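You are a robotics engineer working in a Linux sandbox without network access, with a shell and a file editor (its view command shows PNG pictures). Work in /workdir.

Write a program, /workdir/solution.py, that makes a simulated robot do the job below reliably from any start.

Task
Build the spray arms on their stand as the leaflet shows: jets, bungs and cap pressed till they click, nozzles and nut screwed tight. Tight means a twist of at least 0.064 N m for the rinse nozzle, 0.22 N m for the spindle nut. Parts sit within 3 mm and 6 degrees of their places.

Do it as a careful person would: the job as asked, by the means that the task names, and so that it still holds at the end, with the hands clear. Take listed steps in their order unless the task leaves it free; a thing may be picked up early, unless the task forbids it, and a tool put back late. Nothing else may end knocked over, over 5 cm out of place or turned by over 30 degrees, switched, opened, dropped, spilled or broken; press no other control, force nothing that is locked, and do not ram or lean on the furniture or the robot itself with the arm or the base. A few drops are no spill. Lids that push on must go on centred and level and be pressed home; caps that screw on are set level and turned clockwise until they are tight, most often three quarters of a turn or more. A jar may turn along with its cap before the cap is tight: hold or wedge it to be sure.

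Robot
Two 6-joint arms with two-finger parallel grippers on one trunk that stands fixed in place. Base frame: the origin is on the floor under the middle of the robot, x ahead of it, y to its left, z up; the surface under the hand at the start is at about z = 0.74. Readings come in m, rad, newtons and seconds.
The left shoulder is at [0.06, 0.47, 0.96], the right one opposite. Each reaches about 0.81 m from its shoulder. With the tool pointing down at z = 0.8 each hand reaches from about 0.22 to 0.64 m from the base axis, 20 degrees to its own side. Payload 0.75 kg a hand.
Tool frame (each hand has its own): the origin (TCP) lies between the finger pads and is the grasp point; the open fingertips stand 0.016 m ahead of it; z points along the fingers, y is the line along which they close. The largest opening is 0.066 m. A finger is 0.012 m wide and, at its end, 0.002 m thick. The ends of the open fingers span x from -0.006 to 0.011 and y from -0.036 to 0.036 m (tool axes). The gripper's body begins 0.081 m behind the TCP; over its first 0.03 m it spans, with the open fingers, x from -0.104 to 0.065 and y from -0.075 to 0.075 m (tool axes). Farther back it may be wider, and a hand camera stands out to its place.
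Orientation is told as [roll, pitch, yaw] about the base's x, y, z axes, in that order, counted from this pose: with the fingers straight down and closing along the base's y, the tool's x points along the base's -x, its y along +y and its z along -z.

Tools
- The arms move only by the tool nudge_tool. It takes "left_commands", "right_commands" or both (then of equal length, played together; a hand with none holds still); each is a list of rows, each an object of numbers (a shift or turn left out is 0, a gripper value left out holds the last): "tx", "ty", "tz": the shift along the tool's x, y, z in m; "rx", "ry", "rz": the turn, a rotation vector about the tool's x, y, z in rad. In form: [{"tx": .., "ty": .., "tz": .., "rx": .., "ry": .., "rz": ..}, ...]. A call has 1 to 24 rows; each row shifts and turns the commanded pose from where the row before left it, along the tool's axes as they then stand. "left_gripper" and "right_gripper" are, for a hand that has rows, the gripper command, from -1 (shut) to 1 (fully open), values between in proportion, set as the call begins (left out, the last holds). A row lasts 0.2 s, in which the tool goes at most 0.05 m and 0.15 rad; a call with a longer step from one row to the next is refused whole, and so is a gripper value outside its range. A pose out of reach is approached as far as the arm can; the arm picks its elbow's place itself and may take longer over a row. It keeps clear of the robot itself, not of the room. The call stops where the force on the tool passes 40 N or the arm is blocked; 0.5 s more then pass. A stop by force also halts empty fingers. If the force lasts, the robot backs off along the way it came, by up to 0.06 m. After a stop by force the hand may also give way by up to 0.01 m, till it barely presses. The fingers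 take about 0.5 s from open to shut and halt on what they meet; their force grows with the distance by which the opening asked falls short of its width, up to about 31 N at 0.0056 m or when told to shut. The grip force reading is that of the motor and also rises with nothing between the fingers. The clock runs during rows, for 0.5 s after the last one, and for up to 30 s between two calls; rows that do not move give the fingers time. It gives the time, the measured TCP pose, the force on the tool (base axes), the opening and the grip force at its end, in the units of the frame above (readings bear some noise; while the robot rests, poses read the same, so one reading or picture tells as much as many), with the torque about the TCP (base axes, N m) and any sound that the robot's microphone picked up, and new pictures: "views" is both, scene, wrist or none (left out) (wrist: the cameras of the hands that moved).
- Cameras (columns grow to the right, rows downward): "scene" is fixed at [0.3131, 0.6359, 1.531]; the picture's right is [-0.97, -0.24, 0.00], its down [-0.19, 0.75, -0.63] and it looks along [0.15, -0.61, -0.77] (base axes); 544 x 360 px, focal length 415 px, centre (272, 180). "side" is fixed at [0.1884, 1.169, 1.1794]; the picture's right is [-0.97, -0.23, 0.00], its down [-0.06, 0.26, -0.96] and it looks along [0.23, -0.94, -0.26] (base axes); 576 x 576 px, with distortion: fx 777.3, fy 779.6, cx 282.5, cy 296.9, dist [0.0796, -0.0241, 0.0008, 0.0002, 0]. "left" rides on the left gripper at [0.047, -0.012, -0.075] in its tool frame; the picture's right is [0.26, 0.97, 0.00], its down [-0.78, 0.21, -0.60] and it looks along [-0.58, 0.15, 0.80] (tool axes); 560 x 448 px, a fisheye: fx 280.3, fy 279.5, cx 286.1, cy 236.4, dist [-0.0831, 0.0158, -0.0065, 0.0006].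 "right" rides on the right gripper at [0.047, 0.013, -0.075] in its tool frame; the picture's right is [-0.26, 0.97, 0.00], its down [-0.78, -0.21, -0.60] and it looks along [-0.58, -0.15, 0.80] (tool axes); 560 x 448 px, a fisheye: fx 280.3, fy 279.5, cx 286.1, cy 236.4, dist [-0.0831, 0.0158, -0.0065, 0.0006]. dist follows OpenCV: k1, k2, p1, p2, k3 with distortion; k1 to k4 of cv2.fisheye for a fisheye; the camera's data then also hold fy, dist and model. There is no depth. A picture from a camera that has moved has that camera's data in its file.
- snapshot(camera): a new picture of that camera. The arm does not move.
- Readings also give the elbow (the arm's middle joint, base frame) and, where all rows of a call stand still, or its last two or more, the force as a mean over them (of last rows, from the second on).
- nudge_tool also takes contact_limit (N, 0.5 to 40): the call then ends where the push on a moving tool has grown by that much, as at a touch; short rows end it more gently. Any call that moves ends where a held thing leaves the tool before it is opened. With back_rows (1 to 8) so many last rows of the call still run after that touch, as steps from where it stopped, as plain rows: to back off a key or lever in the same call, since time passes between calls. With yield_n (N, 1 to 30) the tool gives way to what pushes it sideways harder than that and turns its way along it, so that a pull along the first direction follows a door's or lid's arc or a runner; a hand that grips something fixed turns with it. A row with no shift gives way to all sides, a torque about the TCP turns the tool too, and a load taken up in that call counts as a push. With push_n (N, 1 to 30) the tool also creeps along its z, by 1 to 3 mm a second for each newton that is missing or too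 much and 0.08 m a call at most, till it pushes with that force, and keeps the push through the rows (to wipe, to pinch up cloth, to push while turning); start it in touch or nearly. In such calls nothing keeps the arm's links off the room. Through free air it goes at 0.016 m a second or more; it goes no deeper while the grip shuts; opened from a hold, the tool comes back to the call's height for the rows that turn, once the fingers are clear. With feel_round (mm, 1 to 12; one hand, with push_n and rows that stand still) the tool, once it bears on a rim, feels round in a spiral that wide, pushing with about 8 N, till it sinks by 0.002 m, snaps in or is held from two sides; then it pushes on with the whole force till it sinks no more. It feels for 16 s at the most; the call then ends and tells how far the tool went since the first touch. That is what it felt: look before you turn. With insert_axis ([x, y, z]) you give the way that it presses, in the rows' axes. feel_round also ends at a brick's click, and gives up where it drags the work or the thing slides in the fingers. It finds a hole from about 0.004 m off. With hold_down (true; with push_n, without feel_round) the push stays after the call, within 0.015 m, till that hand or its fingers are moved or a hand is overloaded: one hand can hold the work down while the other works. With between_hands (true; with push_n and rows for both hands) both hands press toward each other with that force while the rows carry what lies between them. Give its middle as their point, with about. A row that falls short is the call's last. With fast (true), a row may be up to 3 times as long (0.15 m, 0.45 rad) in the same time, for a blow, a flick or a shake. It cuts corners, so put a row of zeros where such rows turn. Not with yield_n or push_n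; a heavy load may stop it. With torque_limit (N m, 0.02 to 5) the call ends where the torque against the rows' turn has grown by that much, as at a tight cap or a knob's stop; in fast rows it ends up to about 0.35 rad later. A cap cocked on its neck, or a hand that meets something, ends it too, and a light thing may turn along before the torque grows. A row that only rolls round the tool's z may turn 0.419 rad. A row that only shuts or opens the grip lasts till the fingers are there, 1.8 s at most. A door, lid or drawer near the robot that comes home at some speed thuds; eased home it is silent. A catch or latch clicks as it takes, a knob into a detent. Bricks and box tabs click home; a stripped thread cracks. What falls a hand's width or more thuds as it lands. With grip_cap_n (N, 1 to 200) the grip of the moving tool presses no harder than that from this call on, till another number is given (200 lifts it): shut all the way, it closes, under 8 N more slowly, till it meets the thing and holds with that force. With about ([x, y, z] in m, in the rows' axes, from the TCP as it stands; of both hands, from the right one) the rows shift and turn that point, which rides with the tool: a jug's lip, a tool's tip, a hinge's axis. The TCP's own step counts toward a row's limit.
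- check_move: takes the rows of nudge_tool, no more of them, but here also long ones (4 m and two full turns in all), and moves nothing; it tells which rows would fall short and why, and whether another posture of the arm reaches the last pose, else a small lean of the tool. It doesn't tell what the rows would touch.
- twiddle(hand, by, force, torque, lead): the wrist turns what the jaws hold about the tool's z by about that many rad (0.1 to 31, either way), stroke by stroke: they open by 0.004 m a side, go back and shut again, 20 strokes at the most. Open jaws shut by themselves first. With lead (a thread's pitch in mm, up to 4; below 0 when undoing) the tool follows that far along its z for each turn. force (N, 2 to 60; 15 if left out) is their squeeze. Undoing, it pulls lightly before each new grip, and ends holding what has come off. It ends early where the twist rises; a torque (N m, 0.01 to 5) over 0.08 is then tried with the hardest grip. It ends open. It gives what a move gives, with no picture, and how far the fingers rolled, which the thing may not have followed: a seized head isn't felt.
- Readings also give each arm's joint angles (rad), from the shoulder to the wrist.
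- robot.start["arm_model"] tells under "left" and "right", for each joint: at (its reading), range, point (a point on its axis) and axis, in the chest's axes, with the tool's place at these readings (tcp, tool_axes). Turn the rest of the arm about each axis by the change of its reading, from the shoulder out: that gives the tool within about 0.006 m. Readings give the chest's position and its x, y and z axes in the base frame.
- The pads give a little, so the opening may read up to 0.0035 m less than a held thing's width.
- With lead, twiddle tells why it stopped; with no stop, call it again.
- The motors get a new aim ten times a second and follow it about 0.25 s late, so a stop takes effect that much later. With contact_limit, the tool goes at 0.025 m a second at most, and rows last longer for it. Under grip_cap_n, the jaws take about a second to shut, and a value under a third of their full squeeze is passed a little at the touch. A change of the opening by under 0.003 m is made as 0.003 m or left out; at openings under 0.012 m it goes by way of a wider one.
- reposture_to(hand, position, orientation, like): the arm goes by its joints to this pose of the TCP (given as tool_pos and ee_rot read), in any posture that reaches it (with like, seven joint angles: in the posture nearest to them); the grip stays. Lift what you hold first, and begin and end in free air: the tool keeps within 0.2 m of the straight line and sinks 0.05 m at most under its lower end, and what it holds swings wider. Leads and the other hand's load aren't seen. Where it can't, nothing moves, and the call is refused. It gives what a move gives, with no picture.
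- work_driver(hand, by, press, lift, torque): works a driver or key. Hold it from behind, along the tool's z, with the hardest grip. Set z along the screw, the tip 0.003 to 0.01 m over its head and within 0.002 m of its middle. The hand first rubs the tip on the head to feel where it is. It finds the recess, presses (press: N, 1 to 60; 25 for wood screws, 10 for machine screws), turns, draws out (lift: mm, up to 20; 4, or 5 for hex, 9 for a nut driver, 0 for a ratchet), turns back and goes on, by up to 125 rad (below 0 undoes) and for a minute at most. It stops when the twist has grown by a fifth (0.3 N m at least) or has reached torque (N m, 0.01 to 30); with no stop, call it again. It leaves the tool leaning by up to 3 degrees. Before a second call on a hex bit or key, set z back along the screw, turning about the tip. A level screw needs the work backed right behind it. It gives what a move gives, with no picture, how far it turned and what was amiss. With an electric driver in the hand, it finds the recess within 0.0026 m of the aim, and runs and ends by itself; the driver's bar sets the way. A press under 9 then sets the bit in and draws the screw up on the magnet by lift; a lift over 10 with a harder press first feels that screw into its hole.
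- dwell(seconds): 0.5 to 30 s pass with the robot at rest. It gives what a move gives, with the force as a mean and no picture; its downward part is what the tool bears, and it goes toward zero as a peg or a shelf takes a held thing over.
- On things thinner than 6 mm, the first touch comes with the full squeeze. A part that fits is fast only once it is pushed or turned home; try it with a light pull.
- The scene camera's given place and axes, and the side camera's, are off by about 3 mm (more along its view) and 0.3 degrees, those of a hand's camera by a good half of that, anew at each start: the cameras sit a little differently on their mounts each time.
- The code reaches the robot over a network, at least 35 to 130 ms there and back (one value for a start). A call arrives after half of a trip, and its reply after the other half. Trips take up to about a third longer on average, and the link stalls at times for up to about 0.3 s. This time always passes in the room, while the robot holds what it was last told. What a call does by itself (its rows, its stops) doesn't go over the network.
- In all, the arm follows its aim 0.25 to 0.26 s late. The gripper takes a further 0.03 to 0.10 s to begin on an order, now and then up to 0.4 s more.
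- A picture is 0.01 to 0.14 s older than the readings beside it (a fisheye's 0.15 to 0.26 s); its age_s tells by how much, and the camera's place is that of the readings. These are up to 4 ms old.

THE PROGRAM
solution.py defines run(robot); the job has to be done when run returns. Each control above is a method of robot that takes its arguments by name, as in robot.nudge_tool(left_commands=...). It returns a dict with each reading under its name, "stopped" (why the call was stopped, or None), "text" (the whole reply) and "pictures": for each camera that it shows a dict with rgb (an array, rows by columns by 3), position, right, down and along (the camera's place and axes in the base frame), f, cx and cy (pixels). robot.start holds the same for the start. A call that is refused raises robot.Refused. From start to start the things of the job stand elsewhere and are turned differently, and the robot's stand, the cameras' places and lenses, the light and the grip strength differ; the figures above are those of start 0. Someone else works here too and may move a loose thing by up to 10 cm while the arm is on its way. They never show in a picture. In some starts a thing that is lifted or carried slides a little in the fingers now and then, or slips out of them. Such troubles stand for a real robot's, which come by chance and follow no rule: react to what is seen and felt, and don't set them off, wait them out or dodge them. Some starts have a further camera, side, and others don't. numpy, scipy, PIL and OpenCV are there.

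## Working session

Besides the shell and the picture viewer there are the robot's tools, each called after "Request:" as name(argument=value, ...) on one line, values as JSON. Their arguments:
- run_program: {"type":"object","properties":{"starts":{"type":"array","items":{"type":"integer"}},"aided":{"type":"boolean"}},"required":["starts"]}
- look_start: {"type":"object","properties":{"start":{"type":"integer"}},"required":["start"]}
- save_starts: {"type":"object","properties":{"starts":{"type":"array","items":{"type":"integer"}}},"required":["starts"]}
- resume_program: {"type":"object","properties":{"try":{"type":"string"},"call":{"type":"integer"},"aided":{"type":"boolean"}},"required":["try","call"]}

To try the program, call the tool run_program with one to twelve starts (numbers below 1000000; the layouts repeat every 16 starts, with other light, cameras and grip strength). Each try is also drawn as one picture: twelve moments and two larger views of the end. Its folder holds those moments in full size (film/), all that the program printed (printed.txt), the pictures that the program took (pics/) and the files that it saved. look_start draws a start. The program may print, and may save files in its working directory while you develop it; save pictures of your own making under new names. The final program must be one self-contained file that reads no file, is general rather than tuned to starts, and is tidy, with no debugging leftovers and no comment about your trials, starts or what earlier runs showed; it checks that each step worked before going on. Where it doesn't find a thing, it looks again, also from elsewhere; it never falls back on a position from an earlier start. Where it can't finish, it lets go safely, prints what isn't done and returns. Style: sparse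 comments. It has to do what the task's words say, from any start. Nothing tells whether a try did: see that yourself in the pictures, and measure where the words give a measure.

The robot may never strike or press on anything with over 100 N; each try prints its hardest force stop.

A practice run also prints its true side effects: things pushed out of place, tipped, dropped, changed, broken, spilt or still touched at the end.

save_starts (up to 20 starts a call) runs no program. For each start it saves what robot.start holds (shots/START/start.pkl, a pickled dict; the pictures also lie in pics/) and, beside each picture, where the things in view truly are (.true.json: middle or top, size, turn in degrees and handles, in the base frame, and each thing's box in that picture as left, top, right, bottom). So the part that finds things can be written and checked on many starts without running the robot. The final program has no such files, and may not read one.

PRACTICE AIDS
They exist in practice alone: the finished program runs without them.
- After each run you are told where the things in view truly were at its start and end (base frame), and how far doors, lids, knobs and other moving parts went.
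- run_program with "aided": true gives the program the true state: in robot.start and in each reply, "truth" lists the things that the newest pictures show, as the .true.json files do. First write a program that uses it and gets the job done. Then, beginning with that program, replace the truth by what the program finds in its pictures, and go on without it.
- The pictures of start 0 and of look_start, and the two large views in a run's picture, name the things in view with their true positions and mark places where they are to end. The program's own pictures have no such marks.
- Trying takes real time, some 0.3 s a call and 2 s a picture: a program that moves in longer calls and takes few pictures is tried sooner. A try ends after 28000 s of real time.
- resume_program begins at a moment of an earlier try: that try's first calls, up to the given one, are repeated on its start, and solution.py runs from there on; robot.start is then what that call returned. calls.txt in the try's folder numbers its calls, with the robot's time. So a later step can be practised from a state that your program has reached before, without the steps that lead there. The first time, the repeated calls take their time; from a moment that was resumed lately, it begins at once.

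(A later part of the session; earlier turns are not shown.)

```bash
cd /workdir && sed -n '60,236p' runs/026_start4/log.txt | grep -E "insert|-> (True|False) \[ ?-?[0-9]\.|=>|settle|fit_stand|feel|lead" | cut -c1-200
```

```text
    settle [-0.7  2.  -5. ] -> [-0.4 -2.1  3.3] 4
    -> True [ 0.2 -0.8 -0.1] [346,-54,791 y-171 t-15] w32.0 g33 F[-2.  2.  1.]
    fit#15 fit_stand 0.54 296 [ 0.4  0.5 -0.7 -3.2  1.3  0.3 -0.5 -0.4 -0.6] 
    fit#16 fit_stand 0.55 299 [ 0.   0.  -0.8 -3.3  1.8  0.  -1.1 -0.7 -0.8] 
    fit#17 fit_stand 0.58 298 [ 0.5 -0.5  1.1  3.4 -0.9  1.1 -0.4  0.6 -0.5] 
    => filled True done True proud 0.0 [([354.0, -54.0, 781.0], 0, -172.0)]
  settle [ 1.3 -0.   1.2] -> [0.5 0.4 0.5] 1
  fit#22 fit_stand 0.84 445 [-0.1  0.1  0.1  1.4 -2.9 -0.1  0.1 -0.1  0.5] [-0.  -0.1 -0.4 -0.8]
  insert L goal jet x-104 z10 [250,-68,781 y9 t0] False  @88 242s
    settle [ 0.1 -0.3  1.1] -> [ 0.1 -0.3  1.1] 0
    -> True [ 0.7 -0.2 -0.9] [251,-71,809 y-71 t1] w13.3 g34 F[ 2. -8.  0.]
  lead [-0.6  0.7 -0.7] w13.6 g33 F[ 2. -7.  9.]
  lead [-0.1  0.2 -0.2] w13.6 g33 F[ 1. -1. 10.]
  lead [-0.1 -0.1 -0.1] w13.6 g33 F[ 1. -2. 15.]
  lead [-0.  -0.2 -0.9] w13.6 g33 F[  3. -11.  20.]
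  lead [0.3 0.4 2.5] w13.6 g33 F[-0. -2. -5.]
    fit#23 fit_stand 0.81 443 [ 0.4  0.2 -0.9 -0.5 -1.1  0.9 -0.5 -0.1  0.7] [  0.3   0.3  -0.8 -11. ]
    => filled True done True proud 0.0 [([250.0, -67.0, 793.0], 0, 57.0)]
  settle [-0.6 -1.   0.5] -> [-0.2 -0.6  0.1] 4
  fit#28 fit_stand 0.87 495 [-0.2 -0.1 -0.1  0.8 -3.9  0.2  0.2  0.  -0.9] [-0.1  0.3 -0.8 -6.1]
  insert L goal jet x-72 z10 [281,-62,781 y8 t0] False  @108 276s
    settle [ 1.8 -0.7  3.3] -> [-2.6  0.6 -0.8] 4
    feel_down   @115 282s
    -> True [-0.  -1.7 -1.4] [281,-64,809 y-71 t9] w13.6 g34 F[-0. -1.  1.]
  lead [-0.  -0.1 -0.6] w13.6 g33 F[ 1. -4. 12.]
  lead [-0.2  0.3 -0.7] w13.6 g33 F[ 4. -9. 14.]
  lead [-0.   0.5  0.5] w13.6 g33 F[ 1. -2. -1.]
    fit#29 fit_stand 0.85 554 [-0.   0.1 -0.9 -0.1 -4.2  0.6  0.  -0.1 -1. ] [-0.4  0.4 -1.2 -7. ]
    => filled True done True proud 0.0 [([281.0, -63.0, 793.0], 0, 57.0)]
  settle [ 1.9 -1.   0.8] -> [ 0.2  0.7 -0.1] 2
  fit#34 fit_stand 0.85 383 [ 0.4 -0.6  0.8  4.5  2.6 -1.3 -0.3  0.7  0.7] [-0.4 -0.1 -0.7 -6.2]
  insert L goal jet x-40 z10 [312,-57,781 y8 t0] False  @130 315s
    settle [ 1.3 -0.3  0.8] -> [ 0.8 -1.5  2. ] 4
    -> True [-0.   0.7  1.2] [314,-57,810 y-12 t5] w13.6 g22 F[-1.  4.  1.]
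  lead [ 0.3 -0.5 -1.9] w13.6 g22 F[ 2. -2. 16.]
  lead [ 0.2 -0.1 -0.1] w13.6 g22 F[ 0. -3.  8.]
    fit#35 fit_stand 0.83 579 [ 0.  -0.4  0.4  5.6  1.5  1.1  0.   0.4 -4.4] [-0.7  0.4 -0.5  4.9]
    => filled True done True proud 0.0 [([313.0, -59.0, 793.0], 0, 109.0)]
  settle [-2.   0.4 -0.1] -> [ 1.2 -0.3  0.9] 4
  fit#40 fit_stand 0.88 486 [ 0.5  0.   1.6 -0.1 -0.8 -1.8 -0.4  0.1  4.7] [-0.5  0.4 -0.1  0.1]
  insert L goal jet x40 z10 [391,-45,780 y9 t0] False  @153 358s
    settle [-2.4 -0.2 -0.7] -> [-1.8 -1.2 -0. ] 4
    -> False [ 0.2  0.7 20.7] [391,-33,822 y88 t-49] w13.6 g21 F[ 3. -4. -2.]
  fit#42 fit_stand 0.86 501 [-0.   0.5  0.7  0.2 -0.8 -2.6 -0.  -0.5  4.8] [-0.3  0.6 -0.2 -1.9]
  insert L goal jet x40 z10 [391,-46,781 y9 t0] True  @161 367s
    settle [-0.5 -2.   2.7] -> [-0.4  0.2  1.1] 1
    -> True [ 0.1 -1.6  4.2] [392,-36,806 y88 t-50] w13.6 g21 F[-2.  3.  6.]
  lead [-0.6  1.3 -5.7] w13.9 g21 F[ 2. -0. 18.]
  lead [ 0.2 -0.   0.2] w13.9 g21 F[-0.  0.  1.]
    fit#43 fit_stand 0.82 437 [ 0.3 -0.2  0.6  2.1  3.2  1.2 -0.3  0.2 -3.1] [ 0.3 -0.6 -0.3  1.1]
    => filled True done True proud 0.0 [([393.0, -48.0, 793.0], 0, -15.0)]
  settle [-1.8  0.5 -2. ] -> [-0.9  0.3  0.1] 1
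  fit#48 fit_stand 0.83 527 [-0.3  0.2  1.6 -4.2 -0.2 -0.4  0.2 -0.2 -0.2] [ 0.1 -0.2 -0.3  4.4]
  insert L goal jet x104 z10 [455,-35,780 y9 t0] False  @178 403s
    settle [0.1 0.1 0.5] -> [0.1 0.1 0.5] 0
    -> True [-0.3 -1.2  0.7] [454,-25,800 y-262 t-53] w13.9 g20 F[-2.  3.  2.]
  lead [ 0.1 -0.3 -0.5] w13.6 g20 F[ 3. -2. 14.]
  lead [-0.1  0.1 -0.2] w13.6 g20 F[ 2. -2. 20.]
  lead [-0.   0.2 -0.2] w13.6 g21 F[ 2. -4. 27.]
  lead [-0.2  0.2 -0.3] w13.6 g20 F[ 4. -6. 32.]
  lead [ 0.1 -0.1 -0. ] w13.9 g20 F[ 4. -6. 35.]
  lead [ 0.3 -0.8  0.9] w13.9 g20 F[-4.  3.  2.]
    fit#49 fit_stand 0.82 421 [-0.1  0.   1.3 -0.  -0.4 -0.   0.1 -0.   0. ] [ 0.5 -0.3  0.1 -7.2]
    => filled True done False proud 0.3 [([456.0, -39.0, 794.0], 0, 109.0)]
  fit#51 fit_stand 0.89 356 [-0.9 -0.1  0.4  2.2  1.7  0.2  0.9 -0.1  0.2] [ 0.5 -0.5 -0.5 -7. ]
  settle [1.8 1.2 0.1] -> [2.3 2.9 3.2] 4
  lead [-0.2 -0.6 -1.2] w0.0 g26 F[-1. -2. 25.]
  lead [-0.2  0.3  0.1] w0.0 g26 F[-5. -6.  9.]
    fit#52 fit_stand 0.87 371 [ 0.   0.5  0.3 -0.4  1.8  0.3 -0.1 -0.5 -1.1] [ 0.4 -0.4 -0.6 -6.8]
    => filled True done True proud 0.0 [([456.0, -39.0, 793.0], 0, 110.0)]
  settle [ 1.7 -0.5  1.8] -> [0.7 0.3 0. ] 2
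  settle [ 1.  -0.6  0.7] -> [ 1.  -0.6  0.7] 0
  settle [ 0.5  1.3 -0.8] -> [-1.4  0.4 -1.2] 4
  fit#60 fit_stand 0.81 528 [ 0.4  0.3 -0.3 -6.5 -2.7 -0.2 -0.5 -0.2  1.6] [ 0.7  0.5 -1.4 -5.5]
  insert L goal jet x72 z10 [424,-41,780 y8 t0] False  @226 490s
    settle [-1.5  0.3 -2.2] -> [ 1.4 -0.3 -2.4] 4
    -> True [ 0.2 -1.   0.5] [424,-33,807 y-91 t49] w13.9 g19 F[-3.  2.  3.]
  lead [-0.1 -0.2 -1.4] w13.9 g20 F[-2.  3. 16.]
  lead [-0.1 -0.4  0.5] w13.9 g20 F[-1.  1. -1.]
    fit#61 fit_stand 0.84 516 [-0.   0.1  0.8 -2.  -1.1  0.8  0.  -0.1 -2. ] [ 0.6  0.2 -0.8  1.3]
    => filled True done True proud 0.0 [([425.0, -43.0, 793.0], 0, 103.0)]
```

```bash
cd /workdir && sed -n '690,870p' runs/026_start10/log.txt | cut -c1-170
```

```text
  fit#155 check_held 0.92 67 [ -1.9  -0.2  -0.7   2.4 -19.2  -1.4] 
  -> True [652,-170,787 y50 t29] cost 2.6
place R goal nut x0 z92  @639 1273s
  fit#156 check_held 0.86 63 [ 0.  -0.1  0.   0.   0.1  0. ] 
  fit#157 fit_stand 0.87 956 [ 0.3  0.2  1.  -5.1  2.4 -0.  -0.2  0.3 -0.3] [ 0.4  0.4 -0.7 -3.3 -0.6  0.1  0.8  7.1]
  insert R goal nut x0 z92 [486,-26,831 y87 t0] False  @640 1278s
    settle [ 1.2 -1.3 -3.4] -> [0.2 0.8 1.4] 1
    -> True [ 0.8  0.1 10.9] [484,-28,863 y58 t30] w33.0 g21 F[1. 0. 1.]
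  grip 42.5 w42.8 g0 F[-1. -1.  1.]
  examine R goal nut x0 z92  @646 1285s
    fit#158 fit_stand 0.82 1224 [-0.4  0.   0.7 -5.6  0.1  0.6 -0.  -0.4 -0.1] [ 0.3  0.6 -1.2 -0.6 -0.2  0.4  0.6  7.1]
    fit#159 examine 0.88 85 [ 0.1  0.  -1.2 -7.1 -6.2 -0. ] 
    => filled True done False proud 8.3 []
--- s038 call 647 t 1287 cpu 133
screw goal nut x0 z92  @647 1287s
  best_stroke  [L,R] nut(487,-26,848 t0 h87 tr1) R  @647 1287s
    -> [R,0.349,1.75,-0.175]
  fit#160 fit_stand 0.85 967 [ 0.1 -0.7  1.  -2.3  0.4  0.4  0.6  0.1 -1. ] [-0.   0.4 -0.3 -2.9 -0.5  0.5  0.6  8.1]
  settle [ 0.4 -1.1  0.5] -> [ 0.4 -1.1  0.5] 0
  grip 29.0 w32.6 g18 F[-2. -3.  3.]
  twist 0.273 w32.3 g19 F[-2. -4.  1.] [ 1.1 -0.2 -0.7]
  twist 0.132 w32.3 g18 F[-5. -7.  1.] [ 1.5 -1.3 -0.8]
  grip 46.2 w46.2 g0 F[-5. -4. -0.]
  settle [-0.5 -0.8 -3.1] -> [ 0.8 -0.4  0.8] 2
  grip 29.0 w32.6 g21 F[-2. -2.  1.]
  twist 0.191 w32.6 g21 F[-3. -3. -0.] [ 1.  -0.4 -0.1]
  twist 0.129 w32.6 g21 F[-5. -6.  1.] [ 1.2 -1.6 -0.3]
  grip 46.2 w46.6 g0 F[-4. -6.  0.]
  settle [-1.2 -0.5 -3.4] -> [0.7 0.5 0.6] 1
  grip 29.0 w33.0 g20 F[-2. -2.  1.]
  twist 0.131 w33.0 g20 F[-3. -4. -0.] [-0.3 -1.2 -1.9]
  twist 0.176 w33.0 g20 F[-6. -8.  0.] [-0.2 -1.2 -2. ]
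  grip 46.2 w46.2 g0 F[-4. -5. -0.]
  settle [-1.5 -0.7 -3.5] -> [0.4 0.3 3.1] 2
  grip 29.0 w32.6 g21 F[3. 2. 6.]
  twist 0.133 w32.6 g21 F[-2. -3. -2.] [-0.5 -1.2 -2.9]
  twist 0.143 w32.6 g21 F[-5. -6. -0.] [-0.3 -1.1 -3.2]
  grip 46.2 w46.6 g0 F[-4. -5. -0.]
  settle [-0.8 -1.7 -4. ] -> [-0.7 -0.4 -0.6] 1
  grip 29.0 w32.3 g18 F[-7. -5. -1.]
  twist 0.048 w32.3 g19 F[-2. -3.  1.] [ 1.  -0.6  0.3]
  twist 0.146 w32.3 g18 F[-4. -6.  1.] [ 1.1 -1.7  0. ]
  grip 46.2 w46.2 g0 F[-4. -5. -0.]
  settle [-1.8 -0.4 -3.2] -> [0.9 1.  2.1] 2
  grip 29.0 w33.0 g22 F[-5. -6. -0.]
  twist 0.137 w33.0 g22 F[-2. -2. -0.] [-1.2 -1.7 -2.8]
  twist 0.153 w33.0 g22 F[-7. -9.  0.] [-1.2 -1.3 -3.2]
  grip 46.2 w45.9 g0 F[-4. -5. -1.]
  settle [-1.6 -0.3 -3.9] -> [-0.4  0.1 -1.4] 1
  grip 29.0 w33.0 g22 F[1. 0. 5.]
  twist 0.083 w33.0 g22 F[-3. -4.  2.] [ 0.2 -1.   0.4]
  twist 0.131 w33.0 g22 F[-6. -9.  2.] [ 0.4 -1.5  0.2]
  grip 46.2 w45.9 g0 F[-4. -6. -0.]
  settle [-1.6 -0.4 -3.6] -> [0.2 0.1 0.4] 1
  grip 29.0 w32.3 g19 F[1. 0. 2.]
  twist 0.140 w32.3 g19 F[-3. -4.  1.] [-0.  -1.  -0.7]
  twist 0.117 w32.3 g19 F[-6. -7.  0.] [ 0.1 -1.4 -1.1]
  grip 46.2 w46.2 g0 F[1. 2. 0.]
  settle [-1.2 -1.  -4.1] -> [-0.6 -0.4 -0.8] 1
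  grip 29.0 w32.6 g21 F[-5. -5.  2.]
  twist 0.017 w32.6 g21 F[-2. -4.  0.] [ 0.9 -0.5  0.6]
  twist 0.194 w32.6 g21 F[-2. -3.  2.] [ 1.1 -1.5  0.2]
  grip 46.2 w45.6 g0 F[-2. -4.  1.]
  settle [-1.6 -0.9 -3.7] -> [ 0.2 -0.3 -0.6] 1
  grip 29.0 w33.0 g22 F[-3. -4.  2.]
  twist 0.070 w33.0 g22 F[-4. -5.  2.] [ 0.3 -0.8  0.5]
  twist 0.191 w33.0 g22 F[-6. -7.  3.] [ 0.6 -1.4  0.4]
  grip 46.2 w45.9 g0 F[-4. -5.  0.]
  settle [-0.9 -0.2 -3.6] -> [-1.3 -3.2 -5. ] 2
  grip 29.0 w32.3 g19 F[-7. -5.  1.]
  twist 0.176 w32.3 g18 F[ 0. -2.  2.] [3.  0.4 4.7]
  twist 0.181 w32.3 g18 F[-4. -7.  4.] [ 3.6 -1.9  4.1]
  grip 46.2 w46.2 g0 F[-3. -3. -0.]
  settle [-1.3 -0.4 -3.7] -> [-0.3 -0.4 -1.3] 1
  grip 29.0 w32.6 g21 F[-2. -2.  2.]
  twist 0.088 w32.6 g22 F[-2. -3. -0.] [-0.5 -1.1 -1.2]
  twist 0.125 w32.6 g21 F[-5. -7.  1.] [-0.3 -1.2 -1.6]
  grip 46.2 w46.6 g0 F[-5. -6.  0.]
  settle [-1.5 -0.7 -3.8] -> [ 1.2 -0.   2.6] 2
  grip 29.0 w33.0 g19 F[2. 2. 2.]
  twist 0.158 w33.0 g20 F[-3. -3. -1.] [-0.5 -1.1 -2.5]
  twist 0.131 w33.0 g19 F[-5. -6.  0.] [-0.3 -1.4 -2.8]
  grip 46.2 w46.2 g0 F[2. 3. 0.]
  settle [-1.  -0.2 -3.3] -> [-2.1 -2.3 -2.6] 2
  grip 29.0 w32.6 g22 F[-4. -3.  3.]
  twist 0.197 w32.6 g20 F[ 1.  1. -0.] [2.8 0.6 3.3]
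  twist 0.143 w32.6 g20 F[-4. -6.  4.] [ 3.3 -1.9  2.9]
  grip 46.2 w45.9 g0 F[-2. -3.  0.]
  settle [-2.  -0.3 -3.8] -> [-0.6 -1.5 -6.2] 2
  grip 29.0 w32.3 g19 F[ 5.  5. -0.]
  twist 0.080 w32.3 g19 F[-3. -4.  3.] [ 1.6 -0.3  4.2]
  twist 0.148 w32.3 g19 F[-4. -8.  4.] [ 1.8 -1.5  3.8]
  grip 46.2 w46.2 g0 F[-3. -6.  0.]
  settle [-1.8 -0.3 -4.4] -> [-0.9 -0.2 -1.1] 1
  grip 29.0 w32.6 g21 F[-6. -5.  1.]
  twist 0.187 w32.6 g21 F[-0. -1.  1.] [ 0.7 -0.4  1.2]
  twist 0.178 w32.6 g21 F[-4. -6.  1.] [ 0.9 -1.4  0.9]
  grip 46.2 w45.9 g0 F[-3. -4.  0.]
  settle [-2.1 -0.2 -4.4] -> [-0.9  0.4 -0.7] 1
  grip 29.0 w33.0 g22 F[ 1. -1.  9.]
  twist 0.109 w33.0 g22 F[-3. -4.  1.] [ 0.6 -0.6  1. ]
  twist 0.163 w33.0 g22 F[-5. -6.  2.] [ 0.8 -1.2  0.7]
  grip 46.2 w45.9 g0 F[-2. -0.  1.]
  settle [-1.9 -0.3 -3.9] -> [-0.8  0.4 -0.7] 1
  grip 29.0 w32.6 g21 F[-1. -2.  7.]
  twist 0.062 w32.6 g21 F[-3. -3.  0.] [ 0.  -1.   0.7]
  twist 0.165 w32.3 g20 F[-6. -7.  2.] [ 0.2 -1.3  0.5]
  grip 46.2 w46.2 g0 F[0. 1. 2.]
  settle [-2.4  0.3 -4.7] -> [-1.   0.  -1.4] 1
  grip 29.0 w32.6 g18 F[-4. -4.  2.]
  twist 0.126 w32.6 g19 F[-4. -4.  2.] [ 0.8 -0.7  1.3]
  twist 0.234 w32.3 g18 F[-6. -8.  2.] [ 1.  -1.3  1.1]
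  grip 46.2 w46.2 g0 F[-2. -1.  0.]
  settle [-2.5  0.3 -4.2] -> [-0.9 -0.4 -1.3] 2
  grip 29.0 w33.0 g22 F[-6. -5.  1.]
  twist 0.426 w32.6 g18 F[-4. -5.  2.] [ 0.1 -0.9  1.1]
  grip 46.2 w45.9 g0 F[-2. -2.  0.]
  settle [-1.8 -0.6 -4.4] -> [-0.4 -0.5 -0.9] 2
  grip 29.0 w33.0 g22 F[-5. -6.  2.]
  twist 0.473 w32.6 g19 F[ 3.  3. -0.] [ 0.  -0.7  0.7]
  grip 46.2 w45.9 g0 F[ 3.  2. -1.]
  examine R goal nut x0 z92  @781 1483s
    fit#161 fit_stand 0.81 1112 [-0.1  0.4  1.  -5.5  2.1  1.1 -0.4 -0.1 -1.2] [ 0.4  0.7 -1.2  0.3 -0.   0.2  0.7  6.4]
    fit#162 examine 0.74 64 [ 0.  -0.  -0.5 -7.9 -3.8 -0. ] 
    => filled True done True proud 0.0 []
--- s039 call 782 t 1485 cpu 137
pick R cap(595,-299,750 t0 h-0 tr1) 3  @782 1485s
  fit#163 pick 0.80 63 [-0.6  0.3 -0.4 -2.5 -0.3 -0. ] 
  settle [-3.6 -0.5 -6.8] -> [-0.4 -0.4 -1. ] 4
  grip 14.4 w17.0 g13 F[1. 0. 1.]
  fit#164 check_held 0.71 35 [-0.5 -0.2 -0.5 -0.9 16.6  0.2] 
  -> True [598,-298,796 y20 t15] cost 1.0
place R goal cap x0 z111  @790 1498s
  fit#165 check_held 0.84 42 [  0.    0.   -0.1   1.2 -12.4  -0.3] 
  fit#166 fit_stand 0.86 933 [-0.1  0.2  1.1 -6.   0.4 -0.5 -0.2 -0.1  1.6] [ 0.4  0.5 -0.7 -4.3 -0.3  0.2  0.7  3.5]
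  insert R goal cap x0 z111 [487,-25,850 y87 t0] False  @791 1503s
    settle [ 0.5 -0.9 -0.4] -> [0.2 0.2 0.5] 1
    -> False [ 0.1 -0.4 22. ] [487,-25,892 y48 t15] w17.0 g12 F[ 3.  3. -1.]
  fit#167 check_held 0.79 41 [ 0.2  0.1 -0.3  0.3  4.7 -0.1] 
  fit#168 fit_stand 0.86 949 [-0.1  0.1  1.  -4.6  0.7 -0.3 -0.1 -0.1  1. ] [ 0.4  0.6 -0.8 -4.1 -0.3  0.1  0.1  2.6]
  insert R goal cap x0 z111 [487,-26,850 y87 t0] True  @796 1510s
    settle [-0.2 -0.9 -2.3] -> [-1.3 -1.  -1.1] 4
    feel_down   @802 1516s
      heard None stopped stopped in row 2 (right hand): it sank and bears again, or is held from two sides; the commanded pose is now the measured one @803
    feel_down   @805 1526s
      heard None stopped stopped in row 2 (right hand): it sank and bears again, or is held from two sides; the commanded pose is now the measured one @806
    -> True [ 3.3 -2.  -3.8] [489,-23,866 y46 t18] w16.0 g12 F[3. 3. 1.]
  lead [-0.1 -0.4  0. ] w16.0 g12 F[1. 1. 4.]
  lead [-0.6 -0.6 -0.1] w16.0 g12 F[-1. -1.  5.]
  lead [-0.   0.  -0.2] w16.0 g12 F[ 3.  3. 10.]
  lead [-0.1 -0.  -0. ] w16.0 g12 F[ 1.  0. 11.]
  lead [-0.  -0.1 -0.1] w16.0 g12 F[ 0.  1. 13.]
  lead [0.3 0.1 0.6] w16.0 g12 F[-0. -0. -1.]
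  grip 25.5 w26.2 g0 F[-2. -2. -1.]
  examine R goal cap x0 z111  @815 1547s
    fit#169 fit_stand 0.84 1283 [ 0.   0.   0.9 -4.9  1.8  0.4 -0.   0.  -0.9] [ 0.3  0.6 -0.7 -1.  -0.3  0.2  0.7  5.5]
    fit#170 examine 0.84 70 [ 0.1 -0.  -0.6  2.1  1.3 -0. ] 
    => filled True done False proud 0.4 []
--- s040 call 816 t 1549 cpu 140
press_again goal cap x0 z111  @816 1549s
  fit#171 fit_stand 0.86 1077 [-0.1 -0.1  1.  -4.9  0.4  0.2  0.1 -0.1 -0.5] [ 0.3  0.5 -0.8 -2.8 -0.4  0.2  0.7  6.1]
  grip 0.0 w0.0 g25 F[-5. -5. -2.]
  settle [-1.5  0.3 -4.2] -> [-1.5 -1.2 -9.7] 4
  lead [ -2.2  -1.9 -12.4] w0.0 g25 F[2. 2. 7.]
  heard snap stopped None @826
  lead [-0.8 -0.6  0.4] w0.0 g25 F[-2. -3.  7.]
  lead [1.2 0.8 3.4] w0.0 g25 F[-1. -1. -1.]
  examine R goal cap x0 z111  @828 1564s
    fit#172 fit_stand 0.83 1303 [ 0.   0.3  1.1 -5.8  2.5  0.5 -0.3 -0.  -0.3] [ 0.3  0.6 -0.9 -0.6 -0.2  0.1  0.7  5.7]
    fit#173 examine 0.87 74 [ 0.2  0.   0.4  5.4  5.  -0. ] 
    => filled True done True proud 0.0 []
--- s041 call 829 t 1566 cpu 141
END [] 1569.0
```

```bash
cd /workdir && ls exp runs; ls runs/013_start9 runs/014_start0 2>/dev/null | head -30; for s in 0 4 10; do grep -h "settle" runs/026_start$s/log.txt; done | python3 -c "
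import sys,re,numpy as np
R=[]
for l in sys.stdin:
    v=re.findall(r'-?\d+\.?\d*',l); R.append([float(x) for x in v])
R=np.array(R); print(len(R))
for n in range(5):
    r=R[R[:,6]==n]
    if len(r): print(n,len(r),'first',np.sqrt((r[:,:3]**2).mean(0)).round(1),'end',np.sqrt((r[:,3:6]**2).mean(0)).round(1))
print('first mean',R[:,:3].mean(0),R[:,:3].std(0))
"
```

```text
exp:
common.py
dbg.py
e1.py
e10.py
e11.py
e12.py
e13.py
e2.py
e3.py
e4.py
e5.py
e6.py
e7.py
e8.py
e9.py
s1.py
tools.py

runs:
002_start8
003_start0
004_start0
005_start0
005_start2
005_start9
006_start0
007_start0
007_start13
007_start9
008_start0
009_start0
009_start13
009_start9
010_start0
010_start9
011_start9
012_start9
013_start16
013_start9
014_start16
014_start9
015_start9
016_start9
017_start9
018_start9
019_start9
020_start9
021_start9
022_start9
023_start9
024_start16
024_start17
024_start18
024_start19
024_start20
024_start21
024_start22
024_start23
024_start24
024_start25
024_start26
024_start27
025_start1
025_start27
025_start28
025_start29
025_start30
025_start31
026_start0
026_start10
026_start4
runs/013_start9:
D.pkl
calls.txt
film
film.png
log.txt
pics
printed.txt
solution.py
149
0 36 first [0.6 0.6 0.8] end [0.6 0.6 0.8]
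1 31 first [1.5 0.9 2.8] end [0.6 0.6 0.9]
2 40 first [2. 1. 8.] end [1.  1.  7.7]
3 10 first [1.2 1.  2.4] end [0.5 0.4 0.6]
4 32 first [1.6 1.4 9. ] end [1.3 1.2 8.7]
first mean [-0.3704698 -0.1704698 -1.5295302] [1.46468511 0.98665616 5.86168887]
```

```bash
cd /workdir && sed -n '470,690p' runs/026_start10/log.txt | grep -v "fit_stand\|check_held\|grip " | cut -c1-150
```

```text
  insert R goal nozzle x-58 z6 [543,-28,815 y-183 t0] False  @411 898s
    settle [ 1.1 -0.2  1.6] -> [ 0.5 -0.2 -0.6] 2
    -> True [-0.5 -0.4  2.8] [534,-27,843 y-2 t49] w17.3 g32 F[-5. -6.  1.]
  examine R goal nozzle x-58 z6  @417 905s
    fit#120 examine 0.70 58 [-0.   0.  -0.1  3.9  1.1 -0. ] 
    => filled True done False proud 2.7 [([544.0, -24.0, 830.0], 0, 9.0)]
--- s027 call 418 t 908 cpu 112
screw goal nozzle x-58 z6  @418 908s
  best_stroke  [L,R] nozzle(544,-29,829 t0 h177 tr1) R  @418 908s
    -> [R,0.524,1.57,0]
  settle [ -3.   -1.7 -12.3] -> [ 0.1 -0.3  4.2] 2
  twist 0.153 w17.3 g32 F[-5. -4.  2.] [-1.  -0.4 -3.2]
  settle [-2.  -0.1 -0.6] -> [-0.8  0.   1.4] 1
  twist 0.056 w17.3 g32 F[4. 3. 0.] [-0.3 -0.5 -1.1]
  twist 0.004 w17.3 g32 F[-5. -6.  4.] [-0.6  0.2 -1.6]
  twist 0.146 w17.3 g32 F[-6. -6.  3.] [-0.6  0.5 -1.6]
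  settle [-1.2 -0.5 -0. ] -> [-1.2 -0.5 -0. ] 0
  twist 0.051 w17.3 g32 F[5. 4. 1.] [-0.1 -0.1  0.3]
  twist 0.049 w17.3 g32 F[-4. -3.  3.] [0.4 0.  0.1]
  twist 0.133 w17.3 g32 F[-4. -5.  3.] [0.6 0.4 0. ]
  settle [-1.7  0.5  0.8] -> [ 0.6 -1.8 -0.2] 2
  twist 0.022 w17.3 g32 F[5. 4. 2.] [0.3 0.3 0. ]
  twist 0.106 w17.3 g32 F[-3. -5.  4.] [1.1 0.2 0.2]
  examine R goal nozzle x-58 z6  @447 953s
    fit#123 examine 0.85 71 [ 0.1 -0.2 -0.  -1.6  6.4 -0. ] 
    => filled True done False proud 1.8 [([544.0, -25.0, 829.0], 0, 54.0)]
--- s028 call 448 t 956 cpu 115
screw goal nozzle x-58 z6  @448 956s
  best_stroke  [L,R] nozzle(544,-29,828 t0 h177 tr1) R  @448 956s
    -> [R,0.524,1.57,0]
  settle [-0.8 -0.8 -1.8] -> [ 0.3 -0.1  0.9] 2
  twist 0.070 w17.3 g31 F[-2. -3.  4.] [-1.1  0.5 -0.8]
  twist 0.162 w17.3 g32 F[-5. -6.  4.] [-0.3  0.9 -1. ]
  settle [-2.2 -0.3 -1.9] -> [-0.4  0.1  3.2] 2
  twist 0.034 w17.3 g32 F[ 6.  3. -0.] [-0.9 -0.4 -2.8]
  twist 0.157 w17.3 g32 F[-4. -4.  2.] [-1.5  0.3 -2.7]
  settle [-1.4 -0.3 -0.3] -> [-1.4 -0.3 -0.3] 0
  twist 0.123 w17.3 g32 F[ 5.  4. -0.] [-0.6 -0.1 -0.2]
  settle [-0.6 -0.8 -0.9] -> [-0.6 -0.8 -0.9] 0
  twist 0.151 w17.3 g32 F[7. 3. 0.] [0.1 0.4 1.3]
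  examine R goal nozzle x-58 z6  @473 996s
    fit#126 examine 0.94 80 [ 0.  -0.   0.4 -3.5  3.7  0. ] 
    => filled True done True proud 0.0 [([544.0, -24.0, 828.0], 0, -172.0)]
--- s029 call 474 t 1000 cpu 117
pick R nozzle(426,-171,748 t90 h93 tr1) 56  @474 1000s
  fit#127 pick 0.89 82 [-2.4  0.7 -0.3 -1.9 -0.1 11.2] 
  settle [ 0.   1.  -2.3] -> [ 1.3  0.6 -0.5] 4
  -> True [421,-166,791 y-85 t10] cost 1.6
set_down R [nozzle(416,-332,754 t90 h-90 tr0)]  @483 1020s
  settle [-0.3  1.3 -1.8] -> [-1.  -0.2  0.1] 2
--- s030 call 491 t 1038 cpu 120
inspect nozzle(416,-332,754 t90 h-90 tr0)  @491 1038s
  -> [nozzle(415,-332,752 t90 h-90 tr2)] 
--- s031 call 494 t 1050 cpu 121
pick R nozzle(415,-332,752 t90 h-90 tr2) 10  @494 1050s
  fit#130 pick 0.78 74 [-1.7 -0.8 -0.5 11.2  0.  -8.7] 
  settle [-1.3  2.1 -1.7] -> [-0.3 -0.3 -2.3] 4
  -> True [415,-351,792 y-90 t-39] cost 1.1
place R goal nozzle x-118 z6  @503 1066s
  insert R goal nozzle x-118 z6 [604,-34,815 y-185 t0] False  @505 1075s
    settle [-0.4 -0.5  0.9] -> [-0.4 -0.5  0.9] 0
    -> True [-0.5 -1.7  1.6] [601,-42,843 y67 t49] w17.3 g32 F[-4. -2.  3.]
  examine R goal nozzle x-118 z6  @509 1080s
    fit#135 examine 0.91 74 [ 0.1 -0.1  0.3  5.2  4.7 -0. ] 
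    => filled True done False proud 3.1 []
--- s032 call 510 t 1084 cpu 123
screw goal nozzle x-118 z6  @510 1084s
  best_stroke  [L,R] nozzle(604,-32,830 t0 h177 tr1) R  @510 1084s
    -> [R,0.698,1.22,0.175]
  settle [-0.1 -1.4  1.2] -> [-0.1 -1.4  1.2] 0
  twist 0.150 w17.3 g32 F[ 1. -0.  3.] [ 0.6  0.9 -1.1]
  settle [-2.5  0.9 -0.3] -> [ 0.8 -0.9 -0.3] 2
  twist 0.152 w17.3 g31 F[0. 1. 0.] [-0.5  0.3  0.3]
  settle [-1.7 -0.6 -1. ] -> [ 2.3 -1.5  2.3] 2
  twist 0.256 w17.3 g32 F[5. 3. 0.] [-0.8  0.2 -2.3]
  settle [-2.5  0.2 -0.1] -> [ 1.  -0.5  3.8] 2
  twist 0.140 w17.3 g32 F[5. 4. 0.] [-0.6  0.4 -3.2]
  examine R goal nozzle x-118 z6  @534 1117s
    fit#138 examine 0.91 74 [ 0.  -0.1 -0.   1.3  0.4 -0. ] 
    => filled True done False proud 2.7 []
--- s033 call 535 t 1120 cpu 125
screw goal nozzle x-118 z6  @535 1120s
  best_stroke  [L,R] nozzle(604,-32,829 t0 h177 tr1) R  @535 1120s
    -> [R,0.698,1.22,0.175]
  settle [-1.2 -2.1 -0.8] -> [0.4 0.6 4.9] 2
  twist 0.236 w17.3 g32 F[-6. -6.  2.] [-1.8  0.6 -4.2]
  settle [-3.1 -0.1 -1.1] -> [ 1.6 -1.5  3.1] 2
  twist 0.132 w17.3 g32 F[ 6.  5. -1.] [-0.5  0.5 -2.4]
  settle [-3.3 -0.2 -1.3] -> [0.6 1.6 4.7] 2
  twist 0.240 w17.3 g32 F[6. 3. 0.] [-0.6  0.2 -3.1]
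  settle [-2.7 -0.4 -1.3] -> [1.1 0.8 4.5] 2
  twist 0.240 w17.3 g32 F[ 4.  3. -1.] [-1.5 -0.5 -4. ]
  examine R goal nozzle x-118 z6  @561 1154s
    fit#141 examine 0.88 72 [ 0.1 -0.   0.1 -5.   8.  -0. ] 
    => filled True done False proud 2.4 []
--- s034 call 562 t 1157 cpu 126
screw goal nozzle x-118 z6  @562 1157s
  best_stroke  [L,R] nozzle(605,-32,829 t0 h177 tr1) R  @562 1157s
    -> [R,0.698,1.22,0.175]
  settle [-1.4 -1.7 -2.1] -> [0.8 0.1 3.9] 2
  twist 0.282 w17.3 g33 F[ 1. -0.  2.] [-1.1  1.  -3.9]
  settle [-2.   0.4 -3.3] -> [-0.3 -0.8 -0.8] 1
  twist 0.175 w17.3 g32 F[ 6.  4. -1.] [-0.   0.3  0.2]
  settle [-3.   0.5 -3.4] -> [ 1.3 -1.4  4.1] 2
  twist 0.220 w17.3 g32 F[ 6.  5. -1.] [-0.8 -0.  -3.3]
  settle [-3.1 -0.2 -2.2] -> [ 1.7 -0.6  3.5] 2
  twist 0.177 w17.3 g32 F[7. 4. 0.] [-0.8  0.2 -2.2]
  examine R goal nozzle x-118 z6  @587 1191s
    fit#144 examine 0.93 77 [ 0.1 -0.1 -0.1 -2.5  3.   0. ] 
    => filled True done False proud 1.9 []
--- s035 call 588 t 1194 cpu 128
screw goal nozzle x-118 z6  @588 1194s
  best_stroke  [L,R] nozzle(604,-31,828 t0 h177 tr1) R  @588 1194s
    -> [R,0.698,1.22,0.175]
  settle [-1.2 -2.4 -3.2] -> [0.4 0.5 3.4] 2
  twist 0.271 w17.3 g32 F[-4. -5.  1.] [-1.3  1.2 -2.7]
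  settle [-3.2 -0.2 -4.4] -> [ 0.3 -0.8  0.2] 2
  twist 0.295 w17.3 g32 F[ 4.  3. -0.] [-0.2  0.7  0.3]
  settle [-2.6 -1.2 -5. ] -> [ 1.  -1.2  1.9] 2
  twist 0.337 w17.3 g32 F[ 6.  4. -1.] [-1.   0.2 -2.7]
  settle [-3.6 -0.  -4.1] -> [ 1.2 -1.1  3.5] 2
  twist 0.169 w17.3 g32 F[5. 4. 0.] [-0.5  0.4 -2.6]
  examine R goal nozzle x-118 z6  @614 1228s
    fit#147 examine 0.93 77 [ 0.  -0.1  0.1 -1.3  7.4 -0. ] 
    => filled True done True proud 0.0 []
--- s036 call 615 t 1232 cpu 129
pick R ring(530,-282,752 t0 h-0 tr1) 3  @615 1232s
  fit#148 pick 0.96 71 [-0.6  0.9 -0.5  1.4 -7.  -0. ] 
  settle [-0.2  0.2 -2.5] -> [-0.8  0.  -0.2] 3
  -> True [534,-281,801 y71 t15] cost 0.3
place R goal ring x0 z84  @622 1244s
  insert R goal ring x0 z84 [487,-26,823 y87 t0] False  @623 1249s
    settle [ 0.2 -1.9 -1.7] -> [-0.2  0.7  0.9] 4
    -> True [ 0.8 -0.4  1.1] [487,-25,843 y29 t17] w30.3 g31 F[1. 1. 1.]
  examine R goal ring x0 z84  @633 1260s
    fit#153 examine 0.71 35 [ 0.1  0.1 -1.3 -6.6  4.2 -0. ] 
    => filled True done True proud 0.0 [([486.0, -21.0, 768.0], 0, 87.0), ([486.0, -21.0, 828.0], 0, 47.0)]
--- s037 call 634 t 1262 cpu 131
pick R nut(656,-169,746 t0 h-0 tr1) 6  @634 1262s
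  fit#154 pick 0.93 95 [-1.5  0.7 -0.2 12.8 -5.9  0. ] 
  settle [-2.9 -0.9 -4.4] -> [-0.8 -0.1  0.3] 1
```

```bash
cd /workdir && ls runs/014_start9 runs/006_start0; tail -60 runs/013_start9/solution.py; echo; echo ------; tail -50 runs/014_start9/solution.py
```

```text
runs/006_start0:
calls.txt
film
film.png
log.pkl
pics
printed.txt
solution.py

runs/014_start9:
D.pkl
calls.txt
film
film.png
log.txt
pics
printed.txt
solution.py
states.pkl
    for tilt in np.arange(least,1,.02):
        for w in (way,way+np.pi):
            T=tool_at(p,w,tilt); T[:3,3]-=T[:3,:3]@PAD
            if a.chain.slack(a.joints(T))>.1 and along(w)@along(radial(a,p))>-.2: return T[:3,:3]
def haul(s,a,goal):
    F=8
    for k in range(12):
        p=apply(a.pose,PAD); miss=(goal-p)*(1,1,0)
        if norm(miss)<.005: break
        step=min(norm(miss),.025); d=unit(miss); T=frame(p+d*step+EZ*(goal-p)[2]-s.Rh@PAD,s.Rh); q=a.joints(T,a.q); aim=q+a.bias+a.give(q,d*F+EZ*(9+2*(s.n==0)),PAD)
        try: a.send(split(a.chain,a.aim,[a.aim+(aim-a.aim)*t for t in(.3,.6,1)]))
        except Trouble as e: say(e)
        got=(apply(a.pose,PAD)-p)@d; state(a,'haul %.0f %.0f F %.0f'%(step*1e3,got*1e3,F))
        F=np.clip(F+150*(step-got),3,14)
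    a.follow([a.q]*2,learn=False); state(a,'relaxed')
def feel(s,a,push,wide=4,rows=2,**k):
    R=a.pose[:3,:3]; t0=a.reply['time']
    if wide: k['feel_round']=wide
    try: a.send([a.aim]*rows,push_n=push,insert_axis=(R.T@-EZ).tolist(),**k)
    except Trouble as e: say(e)
    a.aim=a.q+a.lead(a.q); a.lean=np.zeros(6); state(a,'feel %.1fs'%(a.reply['time']-t0))
def sink(s,a,dz,rows=2):
    a.creep(s.held[1][:3,3],-EZ*dz,rows)
def resync(a,q=None):
    q=a.q if q is None else q; aim=q+a.lead(q); T=a.chain.pose(aim); t0=a.reply['time']
    r=a.robot.reposture_to(hand=a.side,position=T[:3,3].tolist(),orientation=Rotation.from_matrix(T[:3,:3]@DOWN.T).as_euler('xyz').tolist(),like=list(a.reply[a.side+'_joint angles']))
    a.take(r); a.aim=aim; a.lean=np.zeros(6); state(a,'resync %.1fs'%(r['time']-t0))


def run(robot):
    arms=[Arm(robot,s) for s in('left','right')]; rng=np.random.default_rng(int(abs(robot.start['left_tool_pos'][0])*1e5)); D=[]
    for a,sg in zip(arms,(1,-1)): a.follow(a.arc(tool_at((0.3,sg*0.33,0.97),0)))
    def both(paths,tag,rest=0):
        kw={}
        for a,p in zip(arms,paths):
            p=split(a.chain,a.aim,p); last=a.chain.pose(a.aim); rows=[]
            for q in p:
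                T=a.chain.pose(q); st=inv(last)@T; rows.append(dict(zip(("tx","ty","tz","rx","ry","rz"),np.r_[st[:3,3],turn_of(st[:3,:3])].tolist()))); last=T
            kw[a.side+'_commands']=rows
        n=max(map(len,kw.values()))+rest
        for k in kw: kw[k]+=[{'tx':0.}]*(n-len(kw[k]))
        for f in range(0,n,24): r=robot.nudge_tool(**{k:v[f:f+24] for k,v in kw.items()})
        for a,p in zip(arms,paths):
            q0,a0=a.q,a.aim; a.take(r); a.aim=p[-1]; D.append(dict(side=a.side,tag=tag,q0=q0,a0=a0,q=a.q,aim=a.aim,F=r[a.side+'_contact_force'],T=r[a.side+'_ft_torque'],raw=a.chain.from_readings(r[a.side+'_joint angles']),note=brief(r),t=r['time']))
    def shift(a,v,n):
        J=a.chain.jacobian(a.aim)[:3,:3]; dq=np.r_[np.linalg.solve(J,v),0,0,0]; return [a.aim+dq*(k+1)/n for k in range(n)]
    for k in range(9):
        G=[]
        for a,sg in zip(arms,(1,-1)):
            while 1:
                az=-sg*rng.uniform(-.2,.45); tilt=rng.uniform(0,.6); r=rng.uniform(.36,.58)+.15*np.sin(tilt)*(k%2); T=tool_at(a.chain.shoulder*(1,1,0)+along(az)*r+EZ*rng.uniform(.90,.93),az+rng.uniform(-.7,.7),tilt*(k%2),az+rng.uniform(-.5,.5)); q=a.joints(T)
                if a.chain.slack(q)>.1 and abs(q[4])>.35 and T[0,3]<.58: break
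            G.append(T)
        both([a.arc(T,start=a.aim) for a,T in zip(arms,G)],'go')
        both([a.line(moved(T,np.r_[0,0,-.03,0,0,0]),.012,start=T) for a,T in zip(arms,G)],'down')
        for i in range(5): both([shift(a,-EZ*.001,1) for a in arms],'d1')
        for i in range(9): both([shift(a,EZ*.002,1) for a in arms],'u2')
        for i in range(5): both([shift(a,along(a.q[0])*.001+along(a.q[0]+np.pi/2)*.001,1) for a in arms],'o1')
        for i in range(6): both([shift(a,-along(a.q[0])*.0015-along(a.q[0]+np.pi/2)*.0015,1) for a in arms],'i1')
    pickle.dump(D,open('D.pkl','wb'))

------
        F=np.clip(F+150*(step-got),3,14)
    a.follow([a.q]*2,learn=False); state(a,'relaxed')
def feel(s,a,push,wide=4,rows=2,**k):
    R=a.pose[:3,:3]; t0=a.reply['time']
    if wide: k['feel_round']=wide
    try: a.send([a.aim]*rows,push_n=push,insert_axis=(R.T@-EZ).tolist(),**k)
    except Trouble as e: say(e)
    a.aim=a.q+a.lead(a.q); a.lean=np.zeros(6); state(a,'feel %.1fs'%(a.reply['time']-t0))
def sink(s,a,dz,rows=2):
    a.creep(s.held[1][:3,3],-EZ*dz,rows)
def resync(a,q=None):
    q=a.q if q is None else q; aim=q+a.lead(q); T=a.chain.pose(aim); t0=a.reply['time']
    r=a.robot.reposture_to(hand=a.side,position=T[:3,3].tolist(),orientation=Rotation.from_matrix(T[:3,:3]@DOWN.T).as_euler('xyz').tolist(),like=list(a.reply[a.side+'_joint angles']))
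    a.take(r); a.aim=aim; a.lean=np.zeros(6); state(a,'resync %.1fs'%(r['time']-t0))


def run(robot):
    arms=[Arm(robot,s) for s in('left','right')]; rng=np.random.default_rng(int(abs(robot.start['left_tool_pos'][0])*1e5)); D=[]
    for a,sg in zip(arms,(1,-1)): a.follow(a.arc(tool_at((0.3,sg*0.33,0.97),0)))
    for a in arms: resync(a)
    def both(paths,tag,rest=0):
        kw={}
        for a,p in zip(arms,paths):
            p=split(a.chain,a.aim,p); last=a.chain.pose(a.aim); rows=[]
            for q in p:
                T=a.chain.pose(q); st=inv(last)@T; rows.append(dict(zip(("tx","ty","tz","rx","ry","rz"),np.r_[st[:3,3],turn_of(st[:3,:3])].tolist()))); last=T
            kw[a.side+'_commands']=rows
        n=max(map(len,kw.values()))+rest
        for k in kw: kw[k]+=[{'tx':0.}]*(n-len(kw[k]))
        for f in range(0,n,24): r=robot.nudge_tool(**{k:v[f:f+24] for k,v in kw.items()})
        for a,p in zip(arms,paths):
            q0,a0=a.q,a.aim; a.take(r); a.aim=p[-1]; D.append(dict(side=a.side,tag=tag,q0=q0,a0=a0,q=a.q,aim=a.aim,F=r[a.side+'_contact_force'],T=r[a.side+'_ft_torque'],raw=a.chain.from_readings(r[a.side+'_joint angles']),note=brief(r),t=r['time']))
    def shift(a,v,n):
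        J=a.chain.jacobian(a.aim)[:3,:3]; dq=np.r_[np.linalg.solve(J,v),0,0,0]; return [a.aim+dq*(k+1)/n for k in range(n)]
    for k in range(30):
        G=[]
        for a,sg in zip(arms,(1,-1)):
            while 1:
                az=-sg*rng.uniform(-.2,.45); tilt=rng.uniform(0,.7)*(k%2); r=rng.uniform(.34,.62)+.2*np.sin(tilt); T=tool_at(a.chain.shoulder*(1,1,0)+along(az)*r+EZ*rng.uniform(.895,.91),az+rng.uniform(-.9,.9),tilt,az+rng.uniform(-.5,.5)); q=a.joints(T)
                if a.chain.slack(q)>.05 and abs(q[4])>.35 and T[0,3]<.60 and sg*T[1,3]>.14: break
            G.append(T)
        both([a.arc(T,start=a.aim) for a,T in zip(arms,G)],'go')
        v=(.02,.008,.004)[k%3]
        both([a.line(moved(T,np.r_[0,0,-.03,0,0,0]),v,start=T) for a,T in zip(arms,G)],'down%d'%(k%3))
        for i in range(2): both([shift(a,-EZ*.003,1) for a in arms],'d3')
        both([a.line(T,.02,start=moved(T,np.r_[0,0,-.036,0,0,0])) for a,T in zip(arms,G)],'up')
    t0=D[-1]['t']
    for k in range(3):
        a=arms[0]; resync(a,a.joints(tool_at((.35+.1*(k%2),.35-.2*(k%2),.93),.5*(k%2))))
    pickle.dump(D,open('D.pkl','wb'))
```

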